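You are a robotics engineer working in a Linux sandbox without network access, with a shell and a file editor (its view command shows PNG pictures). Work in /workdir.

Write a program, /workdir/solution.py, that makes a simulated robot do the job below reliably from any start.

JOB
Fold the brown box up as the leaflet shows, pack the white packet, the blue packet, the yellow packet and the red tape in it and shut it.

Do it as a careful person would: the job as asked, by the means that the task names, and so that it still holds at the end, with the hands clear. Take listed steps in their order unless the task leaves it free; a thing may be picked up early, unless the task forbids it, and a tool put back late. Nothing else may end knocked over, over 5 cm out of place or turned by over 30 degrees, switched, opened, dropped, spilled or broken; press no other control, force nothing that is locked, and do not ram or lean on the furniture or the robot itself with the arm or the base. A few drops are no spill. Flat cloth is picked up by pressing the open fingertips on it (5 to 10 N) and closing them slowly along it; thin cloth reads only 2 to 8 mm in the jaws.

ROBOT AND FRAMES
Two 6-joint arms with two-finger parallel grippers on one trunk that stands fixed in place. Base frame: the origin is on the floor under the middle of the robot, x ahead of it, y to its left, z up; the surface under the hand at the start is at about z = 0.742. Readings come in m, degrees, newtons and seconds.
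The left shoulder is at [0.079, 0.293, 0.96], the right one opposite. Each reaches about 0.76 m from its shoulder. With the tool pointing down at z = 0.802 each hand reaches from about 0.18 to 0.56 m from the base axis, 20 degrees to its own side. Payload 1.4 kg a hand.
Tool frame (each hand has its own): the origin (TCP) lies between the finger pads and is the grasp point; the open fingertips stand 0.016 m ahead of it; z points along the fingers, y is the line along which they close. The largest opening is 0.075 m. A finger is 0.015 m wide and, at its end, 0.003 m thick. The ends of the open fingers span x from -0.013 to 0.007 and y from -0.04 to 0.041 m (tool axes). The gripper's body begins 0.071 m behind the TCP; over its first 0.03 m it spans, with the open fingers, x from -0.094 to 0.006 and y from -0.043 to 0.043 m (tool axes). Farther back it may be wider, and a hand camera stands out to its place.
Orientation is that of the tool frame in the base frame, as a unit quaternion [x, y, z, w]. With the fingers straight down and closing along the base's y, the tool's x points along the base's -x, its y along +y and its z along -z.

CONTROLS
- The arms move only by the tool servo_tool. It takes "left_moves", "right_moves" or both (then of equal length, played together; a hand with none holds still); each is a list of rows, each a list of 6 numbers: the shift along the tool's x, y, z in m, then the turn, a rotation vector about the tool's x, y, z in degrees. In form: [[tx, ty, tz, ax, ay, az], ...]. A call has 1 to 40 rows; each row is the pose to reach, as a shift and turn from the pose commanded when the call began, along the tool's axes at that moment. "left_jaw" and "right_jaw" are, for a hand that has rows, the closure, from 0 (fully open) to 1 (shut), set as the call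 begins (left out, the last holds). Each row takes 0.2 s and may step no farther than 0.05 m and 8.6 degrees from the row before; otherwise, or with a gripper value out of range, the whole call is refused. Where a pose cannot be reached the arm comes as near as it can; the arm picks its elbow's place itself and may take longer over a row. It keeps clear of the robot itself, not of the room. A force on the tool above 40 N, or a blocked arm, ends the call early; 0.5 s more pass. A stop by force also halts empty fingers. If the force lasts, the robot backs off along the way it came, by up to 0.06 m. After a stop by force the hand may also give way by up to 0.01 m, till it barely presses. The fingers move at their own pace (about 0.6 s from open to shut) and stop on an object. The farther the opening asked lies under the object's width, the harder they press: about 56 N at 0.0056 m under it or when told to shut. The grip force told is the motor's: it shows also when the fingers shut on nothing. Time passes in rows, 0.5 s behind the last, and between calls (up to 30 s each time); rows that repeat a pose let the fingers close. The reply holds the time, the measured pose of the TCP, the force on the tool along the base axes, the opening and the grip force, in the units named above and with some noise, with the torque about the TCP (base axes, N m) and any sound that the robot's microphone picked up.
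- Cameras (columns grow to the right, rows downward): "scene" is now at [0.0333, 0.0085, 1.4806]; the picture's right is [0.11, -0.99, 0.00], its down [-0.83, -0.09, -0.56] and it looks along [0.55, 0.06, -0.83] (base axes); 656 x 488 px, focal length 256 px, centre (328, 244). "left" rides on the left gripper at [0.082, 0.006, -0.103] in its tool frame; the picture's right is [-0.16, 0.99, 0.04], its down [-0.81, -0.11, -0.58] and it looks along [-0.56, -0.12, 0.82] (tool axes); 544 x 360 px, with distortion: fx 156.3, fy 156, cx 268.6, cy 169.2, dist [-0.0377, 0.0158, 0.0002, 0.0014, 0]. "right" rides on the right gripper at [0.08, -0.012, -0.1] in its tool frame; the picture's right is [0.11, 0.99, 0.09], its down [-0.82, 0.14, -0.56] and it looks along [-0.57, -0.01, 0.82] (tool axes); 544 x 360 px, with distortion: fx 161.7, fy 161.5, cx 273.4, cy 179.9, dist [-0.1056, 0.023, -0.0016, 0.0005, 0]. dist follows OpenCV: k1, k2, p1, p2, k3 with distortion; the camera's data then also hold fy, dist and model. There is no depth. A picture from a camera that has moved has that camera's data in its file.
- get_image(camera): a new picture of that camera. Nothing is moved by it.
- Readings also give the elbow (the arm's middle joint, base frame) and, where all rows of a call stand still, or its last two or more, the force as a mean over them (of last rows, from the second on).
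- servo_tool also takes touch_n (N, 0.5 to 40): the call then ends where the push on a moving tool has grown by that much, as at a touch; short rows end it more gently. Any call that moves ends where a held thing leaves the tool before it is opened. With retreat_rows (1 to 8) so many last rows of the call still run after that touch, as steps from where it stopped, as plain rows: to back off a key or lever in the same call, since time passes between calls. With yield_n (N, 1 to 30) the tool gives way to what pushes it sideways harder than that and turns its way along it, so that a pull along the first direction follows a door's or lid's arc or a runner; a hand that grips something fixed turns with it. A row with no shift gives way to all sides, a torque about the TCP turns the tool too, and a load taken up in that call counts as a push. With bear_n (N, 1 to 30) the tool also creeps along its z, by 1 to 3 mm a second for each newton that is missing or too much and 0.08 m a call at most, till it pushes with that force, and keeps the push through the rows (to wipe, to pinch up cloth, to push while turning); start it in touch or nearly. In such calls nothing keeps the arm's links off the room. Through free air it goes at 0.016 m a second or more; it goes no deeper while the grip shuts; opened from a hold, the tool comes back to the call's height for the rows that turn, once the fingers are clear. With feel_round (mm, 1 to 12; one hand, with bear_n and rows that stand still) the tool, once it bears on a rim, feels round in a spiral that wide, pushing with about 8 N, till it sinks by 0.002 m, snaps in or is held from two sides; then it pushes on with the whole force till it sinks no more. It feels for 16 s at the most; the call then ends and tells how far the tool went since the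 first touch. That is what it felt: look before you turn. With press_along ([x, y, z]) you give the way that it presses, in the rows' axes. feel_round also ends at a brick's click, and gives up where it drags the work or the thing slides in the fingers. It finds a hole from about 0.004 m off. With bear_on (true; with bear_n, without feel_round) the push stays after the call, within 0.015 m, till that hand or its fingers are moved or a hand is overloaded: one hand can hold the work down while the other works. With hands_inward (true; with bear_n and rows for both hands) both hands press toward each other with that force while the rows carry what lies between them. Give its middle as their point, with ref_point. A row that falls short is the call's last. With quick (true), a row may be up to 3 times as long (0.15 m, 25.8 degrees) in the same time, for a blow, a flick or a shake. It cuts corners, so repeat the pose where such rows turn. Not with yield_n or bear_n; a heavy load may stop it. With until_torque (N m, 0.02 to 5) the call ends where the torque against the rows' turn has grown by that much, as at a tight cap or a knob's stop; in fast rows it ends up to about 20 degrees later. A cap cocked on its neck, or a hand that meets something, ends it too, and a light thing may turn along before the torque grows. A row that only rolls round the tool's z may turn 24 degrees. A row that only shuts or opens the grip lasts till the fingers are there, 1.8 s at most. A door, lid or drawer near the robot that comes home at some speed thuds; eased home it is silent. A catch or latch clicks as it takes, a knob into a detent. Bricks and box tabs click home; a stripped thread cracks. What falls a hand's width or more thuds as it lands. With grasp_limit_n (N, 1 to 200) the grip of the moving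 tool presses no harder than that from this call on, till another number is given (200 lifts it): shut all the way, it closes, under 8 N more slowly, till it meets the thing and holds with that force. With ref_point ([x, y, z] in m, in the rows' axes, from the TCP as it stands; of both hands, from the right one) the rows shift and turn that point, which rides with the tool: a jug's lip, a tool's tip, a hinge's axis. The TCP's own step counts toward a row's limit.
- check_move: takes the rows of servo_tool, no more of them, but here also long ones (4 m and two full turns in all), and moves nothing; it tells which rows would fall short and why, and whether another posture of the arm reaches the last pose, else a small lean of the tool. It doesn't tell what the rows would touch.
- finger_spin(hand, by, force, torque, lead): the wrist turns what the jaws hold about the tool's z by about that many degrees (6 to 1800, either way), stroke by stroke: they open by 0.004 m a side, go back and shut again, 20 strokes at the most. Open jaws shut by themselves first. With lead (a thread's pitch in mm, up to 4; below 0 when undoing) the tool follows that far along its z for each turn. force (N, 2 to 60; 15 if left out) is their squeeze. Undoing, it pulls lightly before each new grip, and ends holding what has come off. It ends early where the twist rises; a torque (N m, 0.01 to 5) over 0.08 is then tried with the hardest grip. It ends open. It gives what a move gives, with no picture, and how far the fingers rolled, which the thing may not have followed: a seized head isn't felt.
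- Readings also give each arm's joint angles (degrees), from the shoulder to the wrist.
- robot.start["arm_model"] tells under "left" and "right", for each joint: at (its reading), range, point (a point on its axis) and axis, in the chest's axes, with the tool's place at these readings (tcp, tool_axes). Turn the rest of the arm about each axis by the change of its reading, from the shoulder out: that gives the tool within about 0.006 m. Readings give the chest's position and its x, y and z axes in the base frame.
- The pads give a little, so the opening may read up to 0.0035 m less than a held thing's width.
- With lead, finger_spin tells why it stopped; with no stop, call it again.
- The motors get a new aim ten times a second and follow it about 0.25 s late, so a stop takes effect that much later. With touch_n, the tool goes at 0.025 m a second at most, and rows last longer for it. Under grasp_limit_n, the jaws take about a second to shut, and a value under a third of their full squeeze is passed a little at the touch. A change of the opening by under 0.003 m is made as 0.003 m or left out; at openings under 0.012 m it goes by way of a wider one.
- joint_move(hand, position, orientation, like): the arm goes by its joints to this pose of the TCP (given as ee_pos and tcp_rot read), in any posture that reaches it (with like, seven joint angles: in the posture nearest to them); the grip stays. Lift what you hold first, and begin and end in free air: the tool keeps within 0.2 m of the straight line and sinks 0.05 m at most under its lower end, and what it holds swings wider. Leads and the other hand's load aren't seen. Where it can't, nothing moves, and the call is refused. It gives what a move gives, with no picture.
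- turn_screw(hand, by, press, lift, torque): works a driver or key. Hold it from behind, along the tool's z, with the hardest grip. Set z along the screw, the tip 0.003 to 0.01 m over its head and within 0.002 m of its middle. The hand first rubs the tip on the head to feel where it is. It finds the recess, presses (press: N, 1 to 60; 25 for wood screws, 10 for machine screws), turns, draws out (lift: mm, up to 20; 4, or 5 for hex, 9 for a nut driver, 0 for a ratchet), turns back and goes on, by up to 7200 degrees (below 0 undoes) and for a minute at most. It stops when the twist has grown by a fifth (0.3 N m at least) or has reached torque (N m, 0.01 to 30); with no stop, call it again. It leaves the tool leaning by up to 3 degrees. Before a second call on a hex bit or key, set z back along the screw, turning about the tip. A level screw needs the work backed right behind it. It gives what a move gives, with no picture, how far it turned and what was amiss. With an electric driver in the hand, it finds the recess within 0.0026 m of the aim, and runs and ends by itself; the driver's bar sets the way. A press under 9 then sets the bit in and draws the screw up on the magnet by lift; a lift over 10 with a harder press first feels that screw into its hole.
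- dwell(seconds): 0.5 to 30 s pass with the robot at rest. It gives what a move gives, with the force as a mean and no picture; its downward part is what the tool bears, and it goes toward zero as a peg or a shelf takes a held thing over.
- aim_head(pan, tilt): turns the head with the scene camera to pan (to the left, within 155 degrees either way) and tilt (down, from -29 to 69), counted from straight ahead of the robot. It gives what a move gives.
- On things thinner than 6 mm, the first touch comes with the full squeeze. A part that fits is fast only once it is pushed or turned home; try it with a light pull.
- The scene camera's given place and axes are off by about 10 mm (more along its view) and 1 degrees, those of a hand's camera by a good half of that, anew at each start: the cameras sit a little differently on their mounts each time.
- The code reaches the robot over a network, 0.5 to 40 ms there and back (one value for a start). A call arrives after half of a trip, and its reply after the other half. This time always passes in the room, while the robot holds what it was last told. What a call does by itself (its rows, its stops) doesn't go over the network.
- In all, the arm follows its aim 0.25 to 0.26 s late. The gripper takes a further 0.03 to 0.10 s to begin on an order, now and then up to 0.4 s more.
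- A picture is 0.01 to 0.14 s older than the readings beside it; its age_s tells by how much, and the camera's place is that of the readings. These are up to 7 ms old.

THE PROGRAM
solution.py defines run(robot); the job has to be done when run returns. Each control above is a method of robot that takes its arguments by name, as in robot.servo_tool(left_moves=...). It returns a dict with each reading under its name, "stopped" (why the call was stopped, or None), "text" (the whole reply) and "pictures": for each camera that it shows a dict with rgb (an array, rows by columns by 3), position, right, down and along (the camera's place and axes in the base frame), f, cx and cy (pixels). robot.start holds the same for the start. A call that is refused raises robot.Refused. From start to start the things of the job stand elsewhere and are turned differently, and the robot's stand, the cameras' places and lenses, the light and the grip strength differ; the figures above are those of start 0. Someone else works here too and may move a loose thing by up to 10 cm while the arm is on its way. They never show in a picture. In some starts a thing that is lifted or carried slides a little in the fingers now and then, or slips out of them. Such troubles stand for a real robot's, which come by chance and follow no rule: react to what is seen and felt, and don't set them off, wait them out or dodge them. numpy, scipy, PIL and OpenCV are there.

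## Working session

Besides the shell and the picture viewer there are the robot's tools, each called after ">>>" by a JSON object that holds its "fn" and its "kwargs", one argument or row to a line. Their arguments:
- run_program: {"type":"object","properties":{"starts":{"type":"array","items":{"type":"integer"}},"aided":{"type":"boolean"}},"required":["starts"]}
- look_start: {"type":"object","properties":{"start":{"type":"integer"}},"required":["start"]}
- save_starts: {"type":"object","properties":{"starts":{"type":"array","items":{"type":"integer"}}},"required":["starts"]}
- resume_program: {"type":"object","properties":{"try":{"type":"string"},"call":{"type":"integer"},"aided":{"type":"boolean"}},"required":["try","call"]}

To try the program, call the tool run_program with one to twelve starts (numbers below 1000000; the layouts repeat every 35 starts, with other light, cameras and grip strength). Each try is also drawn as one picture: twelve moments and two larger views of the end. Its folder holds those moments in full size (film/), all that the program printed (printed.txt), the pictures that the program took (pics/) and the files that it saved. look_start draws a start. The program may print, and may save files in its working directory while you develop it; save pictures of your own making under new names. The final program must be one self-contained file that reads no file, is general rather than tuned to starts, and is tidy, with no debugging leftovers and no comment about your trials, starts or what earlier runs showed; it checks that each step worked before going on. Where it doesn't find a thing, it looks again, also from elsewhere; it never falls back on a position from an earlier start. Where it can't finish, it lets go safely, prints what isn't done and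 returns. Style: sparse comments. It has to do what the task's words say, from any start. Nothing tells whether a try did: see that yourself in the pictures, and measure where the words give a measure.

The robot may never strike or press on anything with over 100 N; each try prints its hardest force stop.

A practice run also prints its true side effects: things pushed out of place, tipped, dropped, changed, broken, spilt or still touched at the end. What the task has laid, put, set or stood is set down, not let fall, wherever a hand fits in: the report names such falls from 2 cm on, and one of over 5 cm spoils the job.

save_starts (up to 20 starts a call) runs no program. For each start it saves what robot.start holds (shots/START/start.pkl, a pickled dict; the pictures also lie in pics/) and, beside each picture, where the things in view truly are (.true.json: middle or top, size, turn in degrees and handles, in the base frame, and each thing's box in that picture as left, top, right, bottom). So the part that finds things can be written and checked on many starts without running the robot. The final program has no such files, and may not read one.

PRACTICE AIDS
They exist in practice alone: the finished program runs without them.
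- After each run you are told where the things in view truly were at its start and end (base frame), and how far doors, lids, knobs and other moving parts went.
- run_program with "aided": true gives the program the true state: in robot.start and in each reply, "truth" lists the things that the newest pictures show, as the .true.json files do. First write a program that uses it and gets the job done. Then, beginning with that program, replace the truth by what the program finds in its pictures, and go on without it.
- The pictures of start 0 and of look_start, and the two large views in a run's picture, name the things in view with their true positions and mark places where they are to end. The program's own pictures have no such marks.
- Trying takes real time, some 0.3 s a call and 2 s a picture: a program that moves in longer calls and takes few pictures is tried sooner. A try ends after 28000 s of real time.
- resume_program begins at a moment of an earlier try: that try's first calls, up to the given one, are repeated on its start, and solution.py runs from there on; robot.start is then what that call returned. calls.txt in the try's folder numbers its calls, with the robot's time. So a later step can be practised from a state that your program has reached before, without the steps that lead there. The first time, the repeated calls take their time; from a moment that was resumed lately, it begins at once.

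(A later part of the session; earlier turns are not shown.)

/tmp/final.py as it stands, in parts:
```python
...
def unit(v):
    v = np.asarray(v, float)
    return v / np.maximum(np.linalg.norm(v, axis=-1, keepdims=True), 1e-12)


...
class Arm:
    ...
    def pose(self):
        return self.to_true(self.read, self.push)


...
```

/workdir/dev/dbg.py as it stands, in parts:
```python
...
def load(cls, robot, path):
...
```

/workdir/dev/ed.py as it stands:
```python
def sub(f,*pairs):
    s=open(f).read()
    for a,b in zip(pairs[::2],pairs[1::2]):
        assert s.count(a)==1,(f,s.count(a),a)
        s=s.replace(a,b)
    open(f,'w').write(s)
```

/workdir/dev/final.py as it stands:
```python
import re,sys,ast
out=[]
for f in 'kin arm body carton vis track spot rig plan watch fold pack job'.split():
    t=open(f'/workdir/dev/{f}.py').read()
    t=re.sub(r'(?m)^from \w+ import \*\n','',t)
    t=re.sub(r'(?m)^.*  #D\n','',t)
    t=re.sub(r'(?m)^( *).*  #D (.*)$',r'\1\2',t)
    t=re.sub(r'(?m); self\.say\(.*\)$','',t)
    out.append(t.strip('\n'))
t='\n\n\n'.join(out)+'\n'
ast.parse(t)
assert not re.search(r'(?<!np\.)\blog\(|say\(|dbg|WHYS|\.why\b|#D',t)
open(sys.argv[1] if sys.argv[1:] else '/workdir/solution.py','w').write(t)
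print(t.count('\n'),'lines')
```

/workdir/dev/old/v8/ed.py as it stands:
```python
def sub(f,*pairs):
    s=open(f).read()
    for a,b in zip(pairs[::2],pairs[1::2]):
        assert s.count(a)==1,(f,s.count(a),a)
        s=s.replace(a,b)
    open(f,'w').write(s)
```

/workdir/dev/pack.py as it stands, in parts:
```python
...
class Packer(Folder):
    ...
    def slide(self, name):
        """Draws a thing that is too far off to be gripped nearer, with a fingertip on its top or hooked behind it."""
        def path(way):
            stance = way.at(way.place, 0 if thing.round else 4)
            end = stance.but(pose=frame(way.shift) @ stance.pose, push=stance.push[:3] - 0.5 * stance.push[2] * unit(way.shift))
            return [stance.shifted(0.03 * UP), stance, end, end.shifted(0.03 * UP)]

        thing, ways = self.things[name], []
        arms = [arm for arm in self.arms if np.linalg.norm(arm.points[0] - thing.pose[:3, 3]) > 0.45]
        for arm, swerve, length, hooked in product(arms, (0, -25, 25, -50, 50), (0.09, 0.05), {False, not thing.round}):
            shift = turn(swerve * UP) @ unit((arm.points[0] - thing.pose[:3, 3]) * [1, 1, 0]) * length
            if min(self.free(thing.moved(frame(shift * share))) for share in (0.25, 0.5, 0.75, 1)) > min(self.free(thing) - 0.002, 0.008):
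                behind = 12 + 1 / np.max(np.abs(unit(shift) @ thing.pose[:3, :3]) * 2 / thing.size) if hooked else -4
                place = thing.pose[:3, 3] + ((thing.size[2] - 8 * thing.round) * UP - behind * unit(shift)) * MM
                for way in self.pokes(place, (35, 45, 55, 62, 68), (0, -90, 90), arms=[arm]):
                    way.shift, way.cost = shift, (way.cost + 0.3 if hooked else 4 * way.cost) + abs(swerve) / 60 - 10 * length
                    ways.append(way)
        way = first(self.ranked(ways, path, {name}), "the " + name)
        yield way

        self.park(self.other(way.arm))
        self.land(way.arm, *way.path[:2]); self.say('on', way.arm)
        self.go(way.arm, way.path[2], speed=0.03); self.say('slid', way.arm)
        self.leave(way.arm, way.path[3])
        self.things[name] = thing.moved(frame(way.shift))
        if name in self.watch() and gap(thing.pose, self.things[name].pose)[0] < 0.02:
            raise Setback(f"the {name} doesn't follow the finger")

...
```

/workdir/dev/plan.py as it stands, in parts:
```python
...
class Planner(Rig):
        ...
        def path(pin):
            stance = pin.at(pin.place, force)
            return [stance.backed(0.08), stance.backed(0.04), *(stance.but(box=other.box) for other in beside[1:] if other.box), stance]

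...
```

```bash
cd /workdir/dev; cat > e_.py <<'EOF'
from ed import sub
sub('pack.py','length, hooked in product(arms, (0, -25, 25, -50, 50), (0.09, 0.05), {False, not thing.round}):','length, hook in product(arms, (0, -25, 25, -50, 50), (0.09, 0.05), [0] if thing.round else (0, 12, 24)):',
'behind = 12 + 1 / np.max(np.abs(unit(shift) @ thing.pose[:3, :3]) * 2 / thing.size) if hooked else -4','behind = hook + 0.5 / np.max(np.abs(unit(shift) @ thing.pose[:3, :3]) / thing.size) if hook else -4',
'(way.cost + 0.3 if hooked else 4 * way.cost)','(way.cost + 7 / hook if hook else 4 * way.cost)')
EOF
python3 e_.py; python3 final.py; cat > lint.py <<'EOF'
import ast,sys,collections,builtins,re
src=open('/workdir/solution.py').read(); T=ast.parse(src)
loads=collections.Counter(); 
for n in ast.walk(T):
    if isinstance(n,ast.Name) and isinstance(n.ctx,ast.Load): loads[n.id]+=1
    if isinstance(n,ast.Attribute) and isinstance(n.ctx,ast.Load): loads['.'+n.attr]+=1
defined=set(dir(builtins))
for n in ast.walk(T):
    if isinstance(n,(ast.FunctionDef,ast.ClassDef)):
        defined.add(n.name)
        if not loads[n.name]+loads['.'+n.name] and not n.name.startswith('__'): print('unused def',n.name,n.lineno)
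    if isinstance(n,ast.alias):
        k=n.asname or n.name; defined.add(k)
        if not loads[k]: print('unused import',k)
    if isinstance(n,ast.Name) and isinstance(n.ctx,ast.Store):
        defined.add(n.id)
        if not loads[n.id]+loads['.'+n.id] and n.id!='_': print('unused name',n.id,n.lineno)
    if isinstance(n,ast.Attribute) and isinstance(n.ctx,ast.Store) and not loads['.'+n.attr]: print('unused attr',n.attr,n.lineno)
    if isinstance(n,ast.arg): defined.add(n.arg)
    if isinstance(n,ast.FunctionDef):
        L={m.id for m in ast.walk(n) if isinstance(m,ast.Name) and isinstance(m.ctx,ast.Load)}
        S={m.id for m in ast.walk(n) if isinstance(m,ast.Name) and isinstance(m.ctx,ast.Store)}|{a.arg for a in n.args.args}
        if S-L-{'_','self'}: print('unused local',n.name,n.lineno,S-L-{'_','self'})
print('undefined',[k for k in loads if k[0]!='.' and k not in defined])
print('long',[(i+1,len(l)) for i,l in enumerate(src.split('\n')) if len(l)>150])
EOF
python3 lint.py; grep -n "#" ../solution.py | cut -c1-170
```

```text
2355 lines
unused def project 451
unused attr force 126
unused attr force 948
undefined ['trouble']
long [(678, 154), (796, 157), (848, 160), (892, 153), (927, 161), (1456, 152), (1467, 153), (1586, 185), (1720, 151), (1904, 172), (1905, 161), (1921, 156)]
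32:# ---------------------------------------------------------------- geometry
93:# ---------------------------------------------------------------- arms
100:SAG = np.array([0, 0.07, 0.02, 0.5, 0.5, 0.5])  # degrees per N m
102:FRICTION = np.array([0.17, 0.38, 0.26, 0.2, 0.2, 0.2])  # degrees of lag
218:# ---------------------------------------------------------------- the robot's shape
285:# ---------------------------------------------------------------- the box
381:# ---------------------------------------------------------------- the things to pack
401:# ---------------------------------------------------------------- pictures
576:# ---------------------------------------------------------------- following the box
588:        points[(points[:, 1] < -204) & (np.abs(np.abs(points[:, 0]) - 50) < 17), 1] -= 3  # the tabs
823:# ---------------------------------------------------------------- finding the things
825:# The colours of each thing's body and printed band against the table's: red over green, green over blue, brightness.
925:# ---------------------------------------------------------------- robot
1056:# ---------------------------------------------------------------- planning
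1320:# ---------------------------------------------------------------- looking
1322:INSIDE = np.array([[-70, -68], [70, 76]])  # mm of the floor that the wings and the flap leave free
1526:# ---------------------------------------------------------------- folding
1533:# The inner fingertip's way (mm out from the front crease and up), the hand's tilt, the inner wall's bend, and newtons in and down.
1536:SPRING = 0.6  # the share of its bend that a crease keeps
1567:            # The outer pad has to meet the card's edge, not the table's, and does so badly if the hand leans away from its camera.
1585:        if low:  # A flat panel is lifted by friction alone, and its edge creeps off the pad unless that is done quickly.
1969:# ---------------------------------------------------------------- moving things
1971:HANDY = np.array([0.42, -0.02])  # where both arms get at the box best
2164:# ---------------------------------------------------------------- the job
2170:    working = ()  # the creases that a mishap may have changed
```

>>> {"fn": "run_program", "kwargs": {
  "starts": [502,504,509,511,512,515,490,493,503,519]
}}

```text
start 502: the program ran to its end; ended at 1479 s after 711 calls; force stops 1, the hardest at 40 N; side effects: none; picture: runs/110_start502/film.png
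truly, at the start (base frame, m): brown box middle [0.423, -0.181, 0.744], turned 175.0 degrees; white packet middle [0.575, 0.109, 0.753], turned 72.0 degrees; brown box inside top [0.422, -0.182, 0.745], turned 175.0 degrees; blue packet middle [0.495, 0.056, 0.753], turned -138.0 degrees; yellow packet middle [0.442, 0.14, 0.752], turned 131.0 degrees; red tape middle [0.327, 0.122, 0.752], turned -177.0 degrees; brown box right side middle [0.306, -0.17, 0.744], turned to 0.0 degrees (shut 90.0, open 0.0); brown box right front ear middle [0.318, -0.048, 0.744], turned to -0.0 degrees (shut 90.0, open 0.0); brown box front wall middle [0.434, -0.059, 0.744], turned to -0.0 degrees (shut 90.0, open 0.0); polishing case middle [0.27, 0.514, 0.779], turned -92.0 degrees; brown box right back ear middle [0.295, -0.291, 0.744], turned to 0.0 degrees (shut 90.0, open 0.0); brown box back wall middle [0.411, -0.302, 0.744], turned to -0.0 degrees (shut 90.0, open 0.0); brown box wall top middle [0.437, -0.03, 0.744], turned to -0.0 degrees (shut 90.0, open 0.0); brown box inner wall middle [0.44, -0.002, 0.744], turned to 0.0 degrees (shut 90.0, open 0.0); brown box left side middle [0.539, -0.192, 0.744], turned to 0.0 degrees (shut 90.0, open 0.0); brown box left front ear middle [0.551, -0.07, 0.744], turned to -0.0 degrees (shut 90.0, open 0.0)
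truly, at the end (base frame, m): polishing case middle [0.27, 0.514, 0.779], turned -92.0 degrees; green polish bar middle [0.45, 0.543, 0.754], turned -76.0 degrees; white polish bar middle [0.452, 0.476, 0.754], turned -90.0 degrees; brown polish bar middle [0.46, 0.42, 0.754], turned -88.0 degrees; large buffing wheel middle [0.284, 0.243, 0.749], turned -113.0 degrees; wax tin middle [0.47, 0.665, 0.755], turned -57.0 degrees; oil bottle middle [0.496, 0.367, 0.78], turned -123.0 degrees; small buffing wheel middle [0.355, 0.23, 0.749], turned -112.0 degrees
truly, parts that move: brown box right side turns from 90 (shut) to 0 (open) degrees: 0 at the start, 0 to 147 on the way, 89.7 at the end; brown box right front ear turns from 90 (shut) to 0 (open) degrees: -0 at the start, -24.4 to 149.3 on the way, 89.6 at the end; brown box front wall turns from 90 (shut) to 0 (open) degrees: -0 at the start, -0.6 to 90.7 on the way, 89.5 at the end; brown box right back ear turns from 90 (shut) to 0 (open) degrees: 0 at the start, -24.7 to 156.7 on the way, 89.5 at the end; brown box back wall turns from 90 (shut) to 0 (open) degrees: -0 at the start, -0.7 to 90.5 on the way, 87.7 at the end; brown box wall top turns from 90 (shut) to 0 (open) degrees: -0 at the start, -0.6 to 98.2 on the way, 94.4 at the end; brown box inner wall turns from 90 (shut) to 0 (open) degrees: 0 at the start, 0 to 110.4 on the way, 84.8 at the end; brown box left side turns from 90 (shut) to 0 (open) degrees: 0 at the start, 0 to 157.5 on the way, 89.8 at the end

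start 504: the program ran to its end; ended at 1589 s after 768 calls; force stops 0; side effects: none; picture: runs/110_start504/film.png
truly, at the start (base frame, m): brown box middle [0.387, -0.088, 0.747], turned -165.0 degrees; white packet middle [0.489, 0.19, 0.757], turned 21.0 degrees; brown box inside top [0.388, -0.089, 0.749], turned -165.0 degrees; blue packet middle [0.387, 0.283, 0.756], turned -50.0 degrees; yellow packet middle [0.285, 0.167, 0.756], turned 30.0 degrees; red tape middle [0.637, 0.204, 0.755], turned 76.0 degrees; brown box right front ear middle [0.243, 0.001, 0.747], turned to -0.0 degrees (shut 90.0, open 0.0); brown box right side middle [0.274, -0.118, 0.747], turned to 0.0 degrees (shut 90.0, open 0.0); small buffing wheel middle [0.264, 0.311, 0.753], turned -88.0 degrees; brown box front wall middle [0.356, 0.031, 0.747], turned to -0.0 degrees (shut 90.0, open 0.0); brown box wall top middle [0.348, 0.059, 0.747], turned to -0.0 degrees (shut 90.0, open 0.0); large buffing wheel middle [0.182, 0.325, 0.753], turned -83.0 degrees; oil bottle middle [0.301, 0.429, 0.784], turned -123.0 degrees; knurled nut middle [0.367, 0.388, 0.753], turned 119.0 degrees; brown box inner wall middle [0.341, 0.086, 0.747], turned to 0.0 degrees (shut 90.0, open 0.0); brown box right back ear middle [0.305, -0.235, 0.747], turned to 0.0 degrees (shut 90.0, open 0.0)
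truly, at the end (base frame, m): polishing case middle [0.141, 0.592, 0.783], turned -88.0 degrees; oil bottle middle [0.301, 0.429, 0.784], turned -123.0 degrees; white polish bar middle [0.315, 0.562, 0.758], turned -81.0 degrees; brown polish bar middle [0.381, 0.514, 0.758], turned -57.0 degrees; large buffing wheel middle [0.182, 0.325, 0.753], turned -83.0 degrees; knurled nut middle [0.367, 0.388, 0.753], turned 119.0 degrees; small buffing wheel middle [0.264, 0.311, 0.753], turned -88.0 degrees; polishing kit leaflet middle [0.535, 0.607, 0.878], turned -83.0 degrees
truly, parts that move: brown box right front ear turns from 90 (shut) to 0 (open) degrees: -0 at the start, -15.1 to 150.6 on the way, 89.6 at the end; brown box right side turns from 90 (shut) to 0 (open) degrees: 0 at the start, 0 to 143.7 on the way, 89.6 at the end; brown box front wall turns from 90 (shut) to 0 (open) degrees: -0 at the start, -0.1 to 91.1 on the way, 89.5 at the end; brown box wall top turns from 90 (shut) to 0 (open) degrees: -0 at the start, -0.1 to 98.3 on the way, 80.9 at the end; brown box inner wall turns from 90 (shut) to 0 (open) degrees: 0 at the start, -0.6 to 107.9 on the way, 98.2 at the end; brown box right back ear turns from 90 (shut) to 0 (open) degrees: 0 at the start, -15.4 to 155.6 on the way, 89.5 at the end; brown box right lid wing turns from 90 (shut) to 0 (open) degrees: 0 at the start, 0 to 160.7 on the way, 94.2 at the end; brown box left front ear turns from 90 (shut) to 0 (open) degrees: -0 at the start, -30 to 151.5 on the way, 89.6 at the end

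start 509: the program ran to its end; ended at 1983 s after 949 calls; force stops 0; side effects: none; picture: runs/110_start509/film.png
truly, at the start (base frame, m): brown box middle [0.443, -0.089, 0.744], turned -170.0 degrees; white packet middle [0.328, 0.15, 0.754], turned 83.0 degrees; brown box inside top [0.443, -0.09, 0.746], turned -170.0 degrees; blue packet middle [0.412, 0.249, 0.753], turned -88.0 degrees; yellow packet middle [0.54, 0.229, 0.753], turned 100.0 degrees; red tape middle [0.623, 0.205, 0.752], turned 133.0 degrees; brown box right front ear middle [0.306, 0.011, 0.744], turned to -0.0 degrees (shut 90.0, open 0.0); brown box right side middle [0.328, -0.11, 0.744], turned to 0.0 degrees (shut 90.0, open 0.0); brown box front wall middle [0.421, 0.032, 0.744], turned to -0.0 degrees (shut 90.0, open 0.0); brown box wall top middle [0.416, 0.06, 0.744], turned to -0.0 degrees (shut 90.0, open 0.0); small buffing wheel middle [0.323, 0.352, 0.75], turned -105.0 degrees; brown box inner wall middle [0.411, 0.088, 0.744], turned to 0.0 degrees (shut 90.0, open 0.0); brown box right back ear middle [0.35, -0.229, 0.744], turned to 0.0 degrees (shut 90.0, open 0.0); large buffing wheel middle [0.247, 0.356, 0.75], turned -83.0 degrees; knurled nut middle [0.4, 0.39, 0.75], turned 83.0 degrees; oil bottle middle [0.369, 0.444, 0.781], turned -86.0 degrees
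truly, at the end (base frame, m): brown box middle [0.448, -0.004, 0.744], turned 173.0 degrees; polishing case middle [0.216, 0.612, 0.78], turned -87.0 degrees; oil bottle middle [0.369, 0.444, 0.781], turned -86.0 degrees; large buffing wheel middle [0.247, 0.356, 0.75], turned -83.0 degrees; white polish bar middle [0.396, 0.593, 0.755], turned -90.0 degrees; brown polish bar middle [0.412, 0.53, 0.755], turned -86.0 degrees; small buffing wheel middle [0.323, 0.352, 0.75], turned -105.0 degrees; knurled nut middle [0.4, 0.39, 0.75], turned 83.0 degrees; green polish bar middle [0.436, 0.662, 0.755], turned -62.0 degrees; wax tin middle [0.399, 0.778, 0.756], turned -71.0 degrees; battery cell middle [0.401, -0.839, 0.781], turned 93.0 degrees
truly, parts that move: brown box right front ear turns from 90 (shut) to 0 (open) degrees: -0 at the start, -17.3 to 150.3 on the way, 89.6 at the end; brown box right side turns from 90 (shut) to 0 (open) degrees: 0 at the start, 0 to 143.9 on the way, 89.6 at the end; brown box front wall turns from 90 (shut) to 0 (open) degrees: -0 at the start, -0.7 to 90.7 on the way, 89.5 at the end; brown box wall top turns from 90 (shut) to 0 (open) degrees: -0 at the start, -0 to 98.3 on the way, 93.7 at the end; brown box inner wall turns from 90 (shut) to 0 (open) degrees: 0 at the start, -0.4 to 108.8 on the way, 85.7 at the end; brown box right back ear turns from 90 (shut) to 0 (open) degrees: 0 at the start, -17.6 to 152.1 on the way, 89.5 at the end; brown box back wall turns from 90 (shut) to 0 (open) degrees: -0 at the start, -0.3 to 90.5 on the way, 87.7 at the end; brown box right lid wing turns from 90 (shut) to 0 (open) degrees: 0 at the start, 0 to 162.3 on the way, 95.4 at the end

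start 511: the program ran to its end; ended at 1604 s after 795 calls; force stops 0; side effects: none; picture: runs/110_start511/film.png
truly, at the start (base frame, m): brown box middle [0.386, -0.063, 0.75], turned 173.0 degrees; white packet middle [0.472, 0.172, 0.759], turned 78.0 degrees; brown box inside top [0.386, -0.065, 0.751], turned 173.0 degrees; blue packet middle [0.594, 0.135, 0.759], turned 65.0 degrees; yellow packet middle [0.4, 0.222, 0.758], turned -19.0 degrees; red tape middle [0.324, 0.18, 0.758], turned 21.0 degrees; brown box right side middle [0.27, -0.05, 0.75], turned to 0.0 degrees (shut 90.0, open 0.0); brown box right back ear middle [0.256, -0.171, 0.75], turned to 0.0 degrees (shut 90.0, open 0.0); brown box inner wall middle [0.407, 0.115, 0.75], turned to 0.0 degrees (shut 90.0, open 0.0); brown box right front ear middle [0.284, 0.072, 0.75], turned to -0.0 degrees (shut 90.0, open 0.0); knurled nut middle [0.372, 0.382, 0.756], turned 108.0 degrees; brown box wall top middle [0.404, 0.087, 0.75], turned to -0.0 degrees (shut 90.0, open 0.0); brown box back wall middle [0.373, -0.185, 0.75], turned to -0.0 degrees (shut 90.0, open 0.0); small buffing wheel middle [0.301, 0.381, 0.755], turned -74.0 degrees; brown box front wall middle [0.4, 0.058, 0.75], turned to -0.0 degrees (shut 90.0, open 0.0); large buffing wheel middle [0.226, 0.389, 0.755], turned -97.0 degrees
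truly, at the end (base frame, m): brown box middle [0.401, -0.019, 0.75], turned 174.0 degrees; polishing case middle [0.211, 0.621, 0.785], turned -91.0 degrees; large buffing wheel middle [0.226, 0.389, 0.755], turned -97.0 degrees; small buffing wheel middle [0.301, 0.381, 0.755], turned -74.0 degrees; oil bottle middle [0.413, 0.492, 0.786], turned -107.0 degrees; brown polish bar middle [0.396, 0.544, 0.76], turned -87.0 degrees; white polish bar middle [0.39, 0.594, 0.76], turned -89.0 degrees; knurled nut middle [0.372, 0.382, 0.756], turned 108.0 degrees; green polish bar middle [0.392, 0.671, 0.76], turned -104.0 degrees; wax tin middle [0.377, 0.777, 0.761], turned -77.0 degrees; battery cell middle [0.322, -0.838, 0.787], turned 89.0 degrees; battery cell middle [0.366, -0.838, 0.787], turned 89.0 degrees; battery cell middle [0.233, -0.881, 0.787], turned 89.0 degrees; drilled block middle [0.321, -0.86, 0.76], turned -91.0 degrees; battery cell middle [0.41, -0.839, 0.787], turned 89.0 degrees
truly, parts that move: brown box right side turns from 90 (shut) to 0 (open) degrees: 0 at the start, 0 to 144 on the way, 90 at the end; brown box right back ear turns from 90 (shut) to 0 (open) degrees: 0 at the start, -17.7 to 155.2 on the way, 89.5 at the end; brown box inner wall turns from 90 (shut) to 0 (open) degrees: 0 at the start, 0 to 108 on the way, 98.9 at the end; brown box right front ear turns from 90 (shut) to 0 (open) degrees: -0 at the start, -17.4 to 152.9 on the way, 89.6 at the end; brown box wall top turns from 90 (shut) to 0 (open) degrees: -0 at the start, -0.1 to 98.1 on the way, 80.2 at the end; brown box back wall turns from 90 (shut) to 0 (open) degrees: -0 at the start, -0.6 to 90.5 on the way, 87.7 at the end; brown box front wall turns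 from 90 (shut) to 0 (open) degrees: -0 at the start, -0.9 to 90.8 on the way, 89.5 at the end; brown box right lid wing turns from 90 (shut) to 0 (open) degrees: 0 at the start, 0 to 158.3 on the way, 93.2 at the end

start 512: the program ran to its end; ended at 1650 s after 780 calls; force stops 1, the hardest at 40 N; side effects: none; picture: runs/110_start512/film.png
truly, at the start (base frame, m): brown box middle [0.511, -0.081, 0.734], turned -163.0 degrees; white packet middle [0.438, 0.16, 0.744], turned 73.0 degrees; brown box inside top [0.512, -0.082, 0.736], turned -163.0 degrees; blue packet middle [0.538, 0.228, 0.743], turned -17.0 degrees; yellow packet middle [0.688, 0.285, 0.743], turned -157.0 degrees; red tape middle [0.627, 0.227, 0.742], turned 44.0 degrees; brown box right side middle [0.399, -0.115, 0.734], turned to 0.0 degrees (shut 90.0, open 0.0); brown box right front ear middle [0.363, 0.002, 0.734], turned to -0.0 degrees (shut 90.0, open 0.0); large buffing wheel middle [0.298, 0.335, 0.74], turned -53.0 degrees; small buffing wheel middle [0.391, 0.332, 0.74], turned -93.0 degrees; brown box right back ear middle [0.435, -0.231, 0.734], turned to 0.0 degrees (shut 90.0, open 0.0); brown box front wall middle [0.475, 0.036, 0.734], turned to -0.0 degrees (shut 90.0, open 0.0); brown box wall top middle [0.466, 0.064, 0.734], turned to -0.0 degrees (shut 90.0, open 0.0); medium buffing wheel middle [0.195, 0.346, 0.74], turned -85.0 degrees; brown box inner wall middle [0.458, 0.091, 0.734], turned to 0.0 degrees (shut 90.0, open 0.0); knurled nut middle [0.445, 0.363, 0.74], turned 53.0 degrees
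truly, at the end (base frame, m): polishing case middle [0.275, 0.589, 0.77], turned -84.0 degrees; medium buffing wheel middle [0.195, 0.346, 0.74], turned -85.0 degrees; large buffing wheel middle [0.298, 0.335, 0.74], turned -53.0 degrees; brown polish bar middle [0.457, 0.531, 0.745], turned -80.0 degrees; small buffing wheel middle [0.391, 0.332, 0.74], turned -93.0 degrees; white polish bar middle [0.467, 0.587, 0.745], turned -86.0 degrees; oil bottle middle [0.49, 0.477, 0.771], turned -124.0 degrees; green polish bar middle [0.461, 0.641, 0.745], turned -93.0 degrees; knurled nut middle [0.445, 0.363, 0.74], turned 53.0 degrees; wax tin middle [0.478, 0.732, 0.746], turned -52.0 degrees
truly, parts that move: brown box right side turns from 90 (shut) to 0 (open) degrees: 0 at the start, 0 to 141.2 on the way, 89.8 at the end; brown box right front ear turns from 90 (shut) to 0 (open) degrees: -0 at the start, -10.7 to 147.6 on the way, 89.6 at the end; brown box right back ear turns from 90 (shut) to 0 (open) degrees: 0 at the start, -11 to 158.2 on the way, 89.5 at the end; brown box front wall turns from 90 (shut) to 0 (open) degrees: -0 at the start, -0.1 to 92.1 on the way, 89.5 at the end; brown box wall top turns from 90 (shut) to 0 (open) degrees: -0 at the start, -0 to 98.1 on the way, 80.4 at the end; brown box inner wall turns from 90 (shut) to 0 (open) degrees: 0 at the start, 0 to 108.6 on the way, 98.8 at the end; brown box back wall turns from 90 (shut) to 0 (open) degrees: -0 at the start, -0.5 to 90.5 on the way, 87.7 at the end; brown box right lid wing turns from 90 (shut) to 0 (open) degrees: 0 at the start, 0 to 164.5 on the way, 96.6 at the end

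start 515: the program ran to its end; ended at 1647 s after 807 calls; force stops 1, the hardest at 40 N; side effects: none; picture: runs/110_start515/film.png
truly, at the start (base frame, m): brown box middle [0.406, -0.119, 0.735], turned -171.0 degrees; white packet middle [0.518, 0.197, 0.744], turned -28.0 degrees; brown box inside top [0.406, -0.121, 0.736], turned -171.0 degrees; blue packet middle [0.587, 0.148, 0.744], turned -125.0 degrees; yellow packet middle [0.407, 0.198, 0.743], turned -170.0 degrees; red tape middle [0.337, 0.162, 0.743], turned -164.0 degrees; small buffing wheel middle [0.335, 0.326, 0.74], turned -80.0 degrees; brown box right front ear middle [0.27, -0.018, 0.735], turned to -0.0 degrees (shut 90.0, open 0.0); large buffing wheel middle [0.263, 0.337, 0.74], turned -122.0 degrees; brown box right side middle [0.29, -0.139, 0.735], turned to 0.0 degrees (shut 90.0, open 0.0); oil bottle middle [0.38, 0.396, 0.771], turned -124.0 degrees; brown box inner wall middle [0.376, 0.058, 0.735], turned to 0.0 degrees (shut 90.0, open 0.0); brown box front wall middle [0.385, 0.001, 0.735], turned to -0.0 degrees (shut 90.0, open 0.0); brown box wall top middle [0.381, 0.03, 0.735], turned to -0.0 degrees (shut 90.0, open 0.0); knurled nut middle [0.458, 0.383, 0.741], turned 137.0 degrees; brown box right back ear middle [0.31, -0.259, 0.735], turned to 0.0 degrees (shut 90.0, open 0.0)
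truly, at the end (base frame, m): brown box middle [0.415, -0.011, 0.735], turned 179.0 degrees; polishing case middle [0.221, 0.586, 0.77], turned -88.0 degrees; oil bottle middle [0.38, 0.396, 0.771], turned -124.0 degrees; large buffing wheel middle [0.263, 0.337, 0.74], turned -122.0 degrees; white polish bar middle [0.396, 0.59, 0.745], turned -82.0 degrees; brown polish bar middle [0.429, 0.519, 0.745], turned -96.0 degrees; green polish bar middle [0.4, 0.643, 0.745], turned -87.0 degrees; small buffing wheel middle [0.335, 0.326, 0.74], turned -80.0 degrees; knurled nut middle [0.458, 0.383, 0.741], turned 137.0 degrees
truly, parts that move: brown box right front ear turns from 90 (shut) to 0 (open) degrees: -0 at the start, -16.5 to 152 on the way, 89.6 at the end; brown box right side turns from 90 (shut) to 0 (open) degrees: 0 at the start, 0 to 143.6 on the way, 90 at the end; brown box inner wall turns from 90 (shut) to 0 (open) degrees: 0 at the start, -0.5 to 110.2 on the way, 99.1 at the end; brown box front wall turns from 90 (shut) to 0 (open) degrees: -0 at the start, -1.7 to 91.7 on the way, 89.5 at the end; brown box wall top turns from 90 (shut) to 0 (open) degrees: -0 at the start, -0 to 97.4 on the way, 80 at the end; brown box right back ear turns from 90 (shut) to 0 (open) degrees: 0 at the start, -16.8 to 152.3 on the way, 89.5 at the end; brown box back wall turns from 90 (shut) to 0 (open) degrees: -0 at the start, -0.6 to 90.5 on the way, 87.7 at the end; brown box right lid wing turns from 90 (shut) to 0 (open) degrees: 0 at the start, 0 to 158.6 on the way, 93.3 at the end

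start 490: the program ran to its end; ended at 1604 s after 787 calls; force stops 1, the hardest at 40 N; side effects: none; picture: runs/110_start490/film.png
truly, at the start (base frame, m): brown box middle [0.477, -0.112, 0.743], turned -168.0 degrees; white packet middle [0.636, 0.15, 0.753], turned -162.0 degrees; brown box inside top [0.477, -0.113, 0.745], turned -168.0 degrees; blue packet middle [0.384, 0.172, 0.752], turned 8.0 degrees; yellow packet middle [0.716, 0.171, 0.752], turned 163.0 degrees; red tape middle [0.513, 0.161, 0.751], turned -162.0 degrees; brown box right side middle [0.362, -0.136, 0.743], turned to 0.0 degrees (shut 90.0, open 0.0); brown box right front ear middle [0.337, -0.016, 0.743], turned to -0.0 degrees (shut 90.0, open 0.0); polishing case middle [0.274, 0.587, 0.779], turned -86.0 degrees; brown box right back ear middle [0.387, -0.255, 0.743], turned to 0.0 degrees (shut 90.0, open 0.0); brown box front wall middle [0.451, 0.008, 0.743], turned to -0.0 degrees (shut 90.0, open 0.0); brown box wall top middle [0.446, 0.036, 0.743], turned to -0.0 degrees (shut 90.0, open 0.0); brown box inner wall middle [0.44, 0.064, 0.743], turned to 0.0 degrees (shut 90.0, open 0.0); large buffing wheel middle [0.311, 0.322, 0.749], turned -113.0 degrees; medium buffing wheel middle [0.198, 0.311, 0.749], turned -28.0 degrees; brown box back wall middle [0.502, -0.231, 0.743], turned to -0.0 degrees (shut 90.0, open 0.0)
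truly, at the end (base frame, m): brown box middle [0.434, 0.001, 0.743], turned -175.0 degrees; polishing case middle [0.274, 0.587, 0.779], turned -86.0 degrees; medium buffing wheel middle [0.198, 0.311, 0.749], turned -28.0 degrees; large buffing wheel middle [0.311, 0.322, 0.749], turned -113.0 degrees; white polish bar middle [0.463, 0.528, 0.754], turned -84.0 degrees; brown polish bar middle [0.468, 0.471, 0.754], turned -82.0 degrees; oil bottle middle [0.478, 0.419, 0.78], turned -70.0 degrees; green polish bar middle [0.482, 0.585, 0.754], turned -76.0 degrees; small buffing wheel middle [0.431, 0.339, 0.749], turned -111.0 degrees
truly, parts that move: brown box right side turns from 90 (shut) to 0 (open) degrees: 0 at the start, 0 to 140.1 on the way, 90.1 at the end; brown box right front ear turns from 90 (shut) to 0 (open) degrees: -0 at the start, -8.4 to 152.1 on the way, 89.6 at the end; brown box right back ear turns from 90 (shut) to 0 (open) degrees: 0 at the start, -8.7 to 155 on the way, 89.5 at the end; brown box front wall turns from 90 (shut) to 0 (open) degrees: -0 at the start, -0.1 to 92.3 on the way, 89.5 at the end; brown box wall top turns from 90 (shut) to 0 (open) degrees: -0 at the start, -0 to 98 on the way, 94.4 at the end; brown box inner wall turns from 90 (shut) to 0 (open) degrees: 0 at the start, -0.1 to 109.6 on the way, 84.8 at the end; brown box back wall turns from 90 (shut) to 0 (open) degrees: -0 at the start, -0.5 to 90.5 on the way, 87.7 at the end; brown box left side turns from 90 (shut) to 0 (open) degrees: 0 at the start, 0 to 143.9 on the way, 89.7 at the end

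start 493: the program ran to its end; ended at 1629 s after 805 calls; force stops 1, the hardest at 40 N; side effects: none; picture: runs/110_start493/film.png
truly, at the start (base frame, m): brown box middle [0.469, -0.127, 0.742], turned -176.0 degrees; white packet middle [0.376, 0.218, 0.751], turned -180.0 degrees; brown box inside top [0.469, -0.128, 0.743], turned -176.0 degrees; blue packet middle [0.542, 0.135, 0.751], turned 23.0 degrees; yellow packet middle [0.396, 0.14, 0.75], turned -135.0 degrees; red tape middle [0.661, 0.154, 0.75], turned 43.0 degrees; brown box right front ear middle [0.343, -0.014, 0.742], turned to -0.0 degrees (shut 90.0, open 0.0); brown box right side middle [0.352, -0.136, 0.742], turned to 0.0 degrees (shut 90.0, open 0.0); large buffing wheel middle [0.244, 0.276, 0.747], turned -90.0 degrees; small buffing wheel middle [0.36, 0.302, 0.747], turned -87.0 degrees; knurled nut middle [0.419, 0.308, 0.748], turned 69.0 degrees; brown box inner wall middle [0.455, 0.052, 0.742], turned to 0.0 degrees (shut 90.0, open 0.0); medium buffing wheel middle [0.135, 0.28, 0.747], turned -95.0 degrees; brown box front wall middle [0.459, -0.005, 0.742], turned to -0.0 degrees (shut 90.0, open 0.0); brown box wall top middle [0.457, 0.024, 0.742], turned to -0.0 degrees (shut 90.0, open 0.0); brown box right back ear middle [0.361, -0.257, 0.742], turned to 0.0 degrees (shut 90.0, open 0.0)
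truly, at the end (base frame, m): polishing case middle [0.212, 0.519, 0.777], turned -85.0 degrees; white polish bar middle [0.388, 0.516, 0.752], turned -83.0 degrees; brown polish bar middle [0.403, 0.465, 0.752], turned -88.0 degrees; green polish bar middle [0.415, 0.577, 0.752], turned -74.0 degrees; oil bottle middle [0.438, 0.39, 0.778], turned -39.0 degrees; large buffing wheel middle [0.244, 0.276, 0.747], turned -90.0 degrees; small buffing wheel middle [0.36, 0.302, 0.747], turned -87.0 degrees; knurled nut middle [0.419, 0.308, 0.748], turned 69.0 degrees; polishing kit leaflet middle [0.609, 0.553, 0.873], turned -85.0 degrees
truly, parts that move: brown box right front ear turns from 90 (shut) to 0 (open) degrees: -0 at the start, -8.2 to 151.1 on the way, 89.6 at the end; brown box right side turns from 90 (shut) to 0 (open) degrees: 0 at the start, 0 to 140 on the way, 89.8 at the end; brown box inner wall turns from 90 (shut) to 0 (open) degrees: 0 at the start, -0.2 to 109.1 on the way, 84.9 at the end; brown box front wall turns from 90 (shut) to 0 (open) degrees: -0 at the start, -0.1 to 91.3 on the way, 89.5 at the end; brown box wall top turns from 90 (shut) to 0 (open) degrees: -0 at the start, -0 to 97.8 on the way, 94.3 at the end; brown box right back ear turns from 90 (shut) to 0 (open) degrees: 0 at the start, -8.4 to 155.5 on the way, 89.5 at the end; brown box right lid wing turns from 90 (shut) to 0 (open) degrees: 0 at the start, 0 to 160.6 on the way, 94.4 at the end; brown box left front ear turns from 90 (shut) to 0 (open) degrees: -0 at the start, -8.7 to 152.8 on the way, 89.6 at the end

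start 503: the program ran to its end; ended at 1600 s after 741 calls; force stops 0; side effects: none; picture: runs/110_start503/film.png
truly, at the start (base frame, m): brown box middle [0.384, -0.126, 0.743], turned 151.0 degrees; white packet middle [0.514, 0.12, 0.752], turned -22.0 degrees; brown box inside top [0.384, -0.127, 0.744], turned 151.0 degrees; blue packet middle [0.305, 0.274, 0.752], turned 91.0 degrees; yellow packet middle [0.329, 0.147, 0.751], turned 64.0 degrees; red tape middle [0.433, 0.222, 0.751], turned 38.0 degrees; brown box right side middle [0.282, -0.07, 0.743], turned to 0.0 degrees (shut 90.0, open 0.0); brown box right front ear middle [0.341, 0.038, 0.743], turned to -0.0 degrees (shut 90.0, open 0.0); brown box right back ear middle [0.223, -0.177, 0.743], turned to 0.0 degrees (shut 90.0, open 0.0); small buffing wheel middle [0.399, 0.346, 0.748], turned -96.0 degrees; brown box front wall middle [0.443, -0.019, 0.743], turned to -0.0 degrees (shut 90.0, open 0.0); large buffing wheel middle [0.256, 0.352, 0.748], turned -91.0 degrees; brown box back wall middle [0.326, -0.233, 0.743], turned to -0.0 degrees (shut 90.0, open 0.0); brown box wall top middle [0.457, 0.007, 0.743], turned to -0.0 degrees (shut 90.0, open 0.0); brown box inner wall middle [0.471, 0.032, 0.743], turned to -0.0 degrees (shut 90.0, open 0.0); knurled nut middle [0.395, 0.416, 0.749], turned 54.0 degrees
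truly, at the end (base frame, m): brown box middle [0.411, -0.025, 0.743], turned 177.0 degrees; polishing case middle [0.246, 0.591, 0.778], turned -91.0 degrees; large buffing wheel middle [0.256, 0.352, 0.748], turned -91.0 degrees; knurled nut middle [0.395, 0.416, 0.749], turned 54.0 degrees; white polish bar middle [0.421, 0.569, 0.753], turned -89.0 degrees; brown polish bar middle [0.438, 0.506, 0.753], turned -100.0 degrees; oil bottle middle [0.457, 0.439, 0.779], turned -89.0 degrees; green polish bar middle [0.437, 0.643, 0.753], turned -123.0 degrees; small buffing wheel middle [0.399, 0.346, 0.748], turned -96.0 degrees; wax tin middle [0.466, 0.727, 0.754], turned -60.0 degrees; battery cell middle [0.33, -0.87, 0.78], turned 89.0 degrees
truly, parts that move: brown box right side turns from 90 (shut) to 0 (open) degrees: 0 at the start, 0 to 147.4 on the way, 89.6 at the end; brown box right front ear turns from 90 (shut) to 0 (open) degrees: -0 at the start, -26.3 to 149.5 on the way, 89.6 at the end; brown box right back ear turns from 90 (shut) to 0 (open) degrees: 0 at the start, -26.7 to 153.4 on the way, 89.5 at the end; brown box front wall turns from 90 (shut) to 0 (open) degrees: -0 at the start, -0.1 to 90.6 on the way, 89.5 at the end; brown box back wall turns from 90 (shut) to 0 (open) degrees: -0 at the start, -0.7 to 90.5 on the way, 87.7 at the end; brown box wall top turns from 90 (shut) to 0 (open) degrees: -0 at the start, -0 to 98.2 on the way, 80.5 at the end; brown box inner wall turns from 90 (shut) to 0 (open) degrees: -0 at the start, -0 to 106.5 on the way, 98.6 at the end; brown box right lid wing turns from 90 (shut) to 0 (open) degrees: 0 at the start, 0 to 160.5 on the way, 94.4 at the end

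start 519: the program ran to its end; ended at 2263 s after 1081 calls; force stops 2, the hardest at 40 N; side effects: none; picture: runs/110_start519/film.png
truly, at the start (base frame, m): brown box middle [0.525, -0.228, 0.735], turned 160.0 degrees; white packet middle [0.458, 0.078, 0.744], turned -85.0 degrees; brown box inside top [0.524, -0.229, 0.736], turned 160.0 degrees; blue packet middle [0.414, 0.005, 0.744], turned 2.0 degrees; yellow packet middle [0.748, 0.073, 0.743], turned 3.0 degrees; red tape middle [0.532, 0.077, 0.743], turned -22.0 degrees; medium buffing wheel middle [0.287, 0.237, 0.74], turned -76.0 degrees; large buffing wheel middle [0.365, 0.23, 0.74], turned -86.0 degrees; small buffing wheel middle [0.45, 0.221, 0.74], turned -99.0 degrees; brown box right side middle [0.415, -0.187, 0.735], turned to 0.0 degrees (shut 90.0, open 0.0); brown box right front ear middle [0.457, -0.072, 0.735], turned to -0.0 degrees (shut 90.0, open 0.0); brown box right back ear middle [0.373, -0.302, 0.735], turned to 0.0 degrees (shut 90.0, open 0.0); knurled nut middle [0.533, 0.251, 0.741], turned 89.0 degrees; oil bottle middle [0.536, 0.321, 0.771], turned -116.0 degrees; brown box front wall middle [0.567, -0.113, 0.735], turned to -0.0 degrees (shut 90.0, open 0.0); brown box wall top middle [0.577, -0.086, 0.735], turned to -0.0 degrees (shut 90.0, open 0.0)
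truly, at the end (base frame, m): brown box middle [0.485, -0.057, 0.735], turned 177.0 degrees; polishing case middle [0.316, 0.473, 0.77], turned -85.0 degrees; white polish bar middle [0.492, 0.471, 0.745], turned -83.0 degrees; medium buffing wheel middle [0.287, 0.237, 0.74], turned -76.0 degrees; wax tin middle [0.501, 0.613, 0.746], turned -93.0 degrees; brown polish bar middle [0.513, 0.418, 0.745], turned -84.0 degrees; green polish bar middle [0.534, 0.535, 0.745], turned -68.0 degrees; large buffing wheel middle [0.365, 0.23, 0.74], turned -86.0 degrees
truly, parts that move: brown box right side turns from 90 (shut) to 0 (open) degrees: 0 at the start, 0 to 144 on the way, 89.8 at the end; brown box right front ear turns from 90 (shut) to 0 (open) degrees: -0 at the start, -17.3 to 149.9 on the way, 89.6 at the end; brown box right back ear turns from 90 (shut) to 0 (open) degrees: 0 at the start, -17.6 to 154.4 on the way, 89.5 at the end; brown box front wall turns from 90 (shut) to 0 (open) degrees: -0 at the start, -0.1 to 90.6 on the way, 89.5 at the end; brown box wall top turns from 90 (shut) to 0 (open) degrees: -0 at the start, -0.1 to 98.4 on the way, 93.9 at the end; brown box back wall turns from 90 (shut) to 0 (open) degrees: -0 at the start, -0.6 to 90.5 on the way, 87.7 at the end; brown box right lid wing turns from 90 (shut) to 0 (open) degrees: 0 at the start, 0 to 161.9 on the way, 95 at the end; brown box inner wall turns from 90 (shut) to 0 (open) degrees: -0 at the start, -1.3 to 107.7 on the way, 85.5 at the end
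```

```bash
cd /workdir; cp solution.py dev/old/final_110.py; ls runs/110_start502 runs/110_start502/film; wc -c runs/110_*/printed.txt | tail -11; python3 -c "
import cv2;print(cv2.imread('/workdir/runs/110_start502/film.png').shape)"
```

```text
runs/110_start502:
calls.txt
film
film.png
pics
printed.txt
solution.py

runs/110_start502/film:
00_0s.png
01_97s.png
02_304s.png
03_500s.png
04_684s.png
05_1012s.png
06_1138s.png
07_1270s.png
08_1313s.png
09_1355s.png
10_1446s.png
11_1479s.png
0 runs/110_start490/printed.txt
0 runs/110_start493/printed.txt
0 runs/110_start502/printed.txt
0 runs/110_start503/printed.txt
0 runs/110_start504/printed.txt
0 runs/110_start509/printed.txt
0 runs/110_start511/printed.txt
0 runs/110_start512/printed.txt
0 runs/110_start515/printed.txt
0 runs/110_start519/printed.txt
0 total
(1000, 1280, 3)
```

View /workdir/runs/110_start502/film.png

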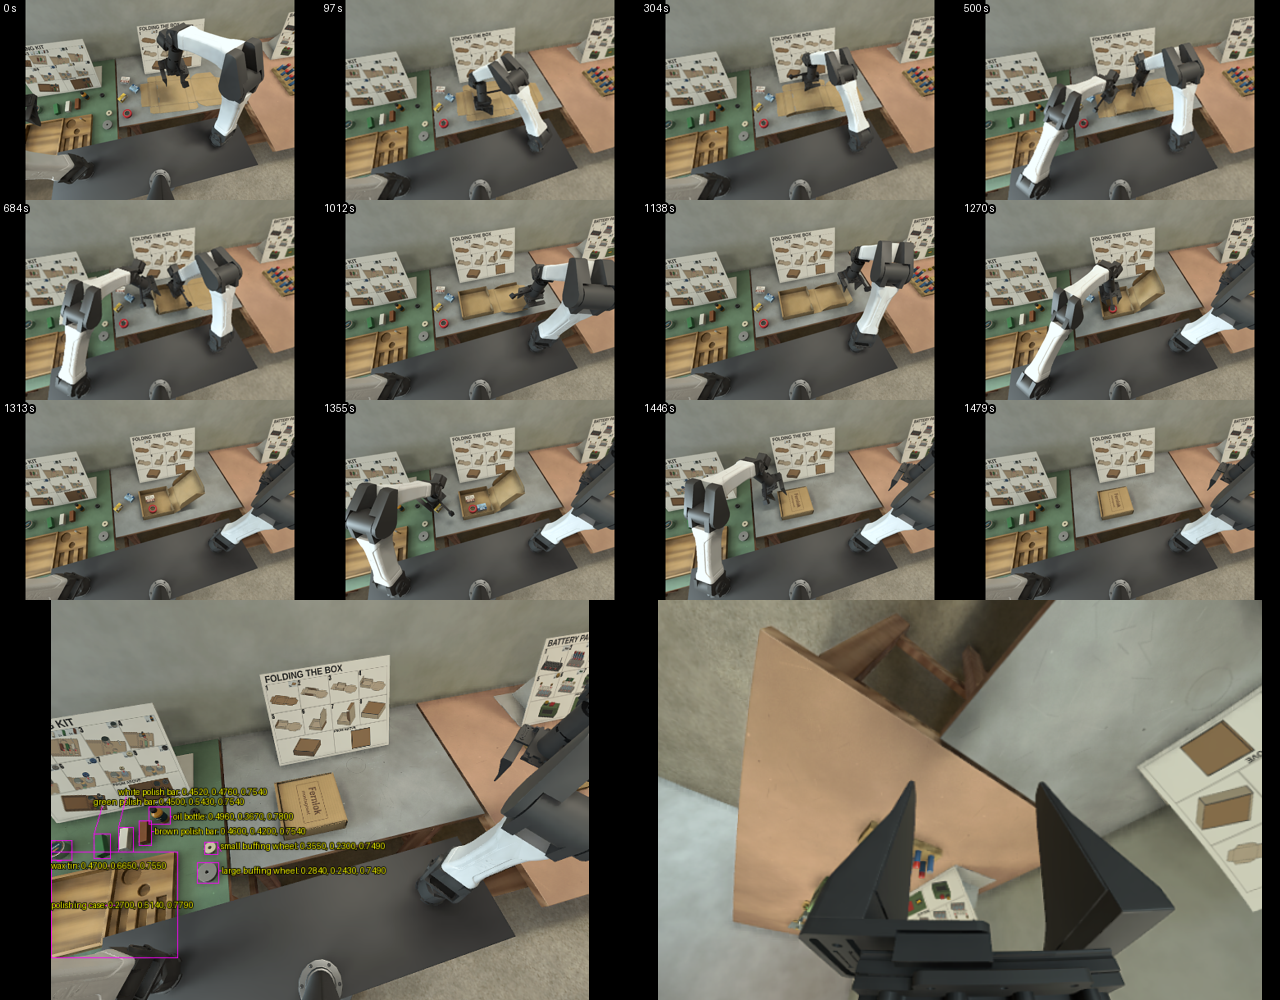

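```bash
cd /workdir/runs; ls 110_start502/pics | wc -l; ls 110_start502/pics/*.png | sed 's/.*\///' | sort -n | tail -22 | tr '\n' ' '; tail -62 110_start502/calls.txt | cut -c1-110 | head -30; grep -h -o "stopped.*" 110_*/calls.txt | cut -c1-80 | sed 's/[0-9]\+/N/g' | sort | uniq -c
```

```text
264
667_left.png 668_scene.png 681_left.png 682_scene.png 684_scene.png 686_left.png 687_scene.png 700_left.png 701_scene.png 703_scene.png 711_left.png 712_scene.png 715_left.png 716_scene.png 737_left.png 738_right.png 739_scene.png 741_left.png 742_scene.png 748_left.png 749_scene.png 752_right.png 650 1360.7 s servo_tool
651 1362.6 s servo_tool
652 1364.5 s servo_tool
653 1371.3 s servo_tool
654 1372.6 s servo_tool
655 1374.1 s servo_tool
656 1375.2 s servo_tool
657 1377.0 s servo_tool
658 1377.0 s get_image
659 1377.0 s get_image
660 1385.0 s servo_tool
661 1385.0 s get_image
662 1390.3 s servo_tool
663 1391.8 s servo_tool
664 1393.7 s servo_tool
665 1396.7 s servo_tool
666 1403.6 s servo_tool
667 1405.8 s servo_tool
668 1407.1 s servo_tool
669 1407.1 s get_image
670 1407.1 s get_image
671 1410.8 s servo_tool
672 1412.0 s servo_tool
673 1412.0 s get_image
674 1412.0 s get_image
675 1414.3 s servo_tool
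676 1415.6 s servo_tool
677 1417.2 s servo_tool
678 1418.1 s servo_tool
679 1419.0 s servo_tool
```

```bash
cd /workdir/dev; cat > ends.py <<'EOF'
import sys,glob,os,json,cv2,numpy as np
tiles=[]
for d in sorted(glob.glob(f'/workdir/runs/{sys.argv[1]}_*')):
    fs=sorted(glob.glob(d+'/pics/*scene.png'),key=lambda f:int(os.path.basename(f).split('_')[0])); row=[]
    for f in (fs[-6],fs[-1]):
        p=json.load(open(f[:-3]+'json')); q=np.array([.45,0.0,.77])-p['position']; u,v=(int(p[c]+p['f']*(q@p[a])/(q@p['along'])) for c,a in(('cx','right'),('cy','down')))
        row.append(cv2.resize(cv2.imread(f)[v-56:v+56,u-80:u+64],None,fx=2.25,fy=2.25,interpolation=cv2.INTER_CUBIC))
    t=np.hstack(row); cv2.putText(t,d.split('start')[-1],(4,20),0,.7,(0,255,255),2); tiles.append(t)
tiles+=[0*t]*(len(tiles)%2)
cv2.imwrite('/workdir/view/a.png',np.vstack([np.hstack(tiles[k:k+2]) for k in range(0,len(tiles),2)]))
EOF
rm -f ../view/a.png; python3 ends.py 110
```

```text
(no output)
```

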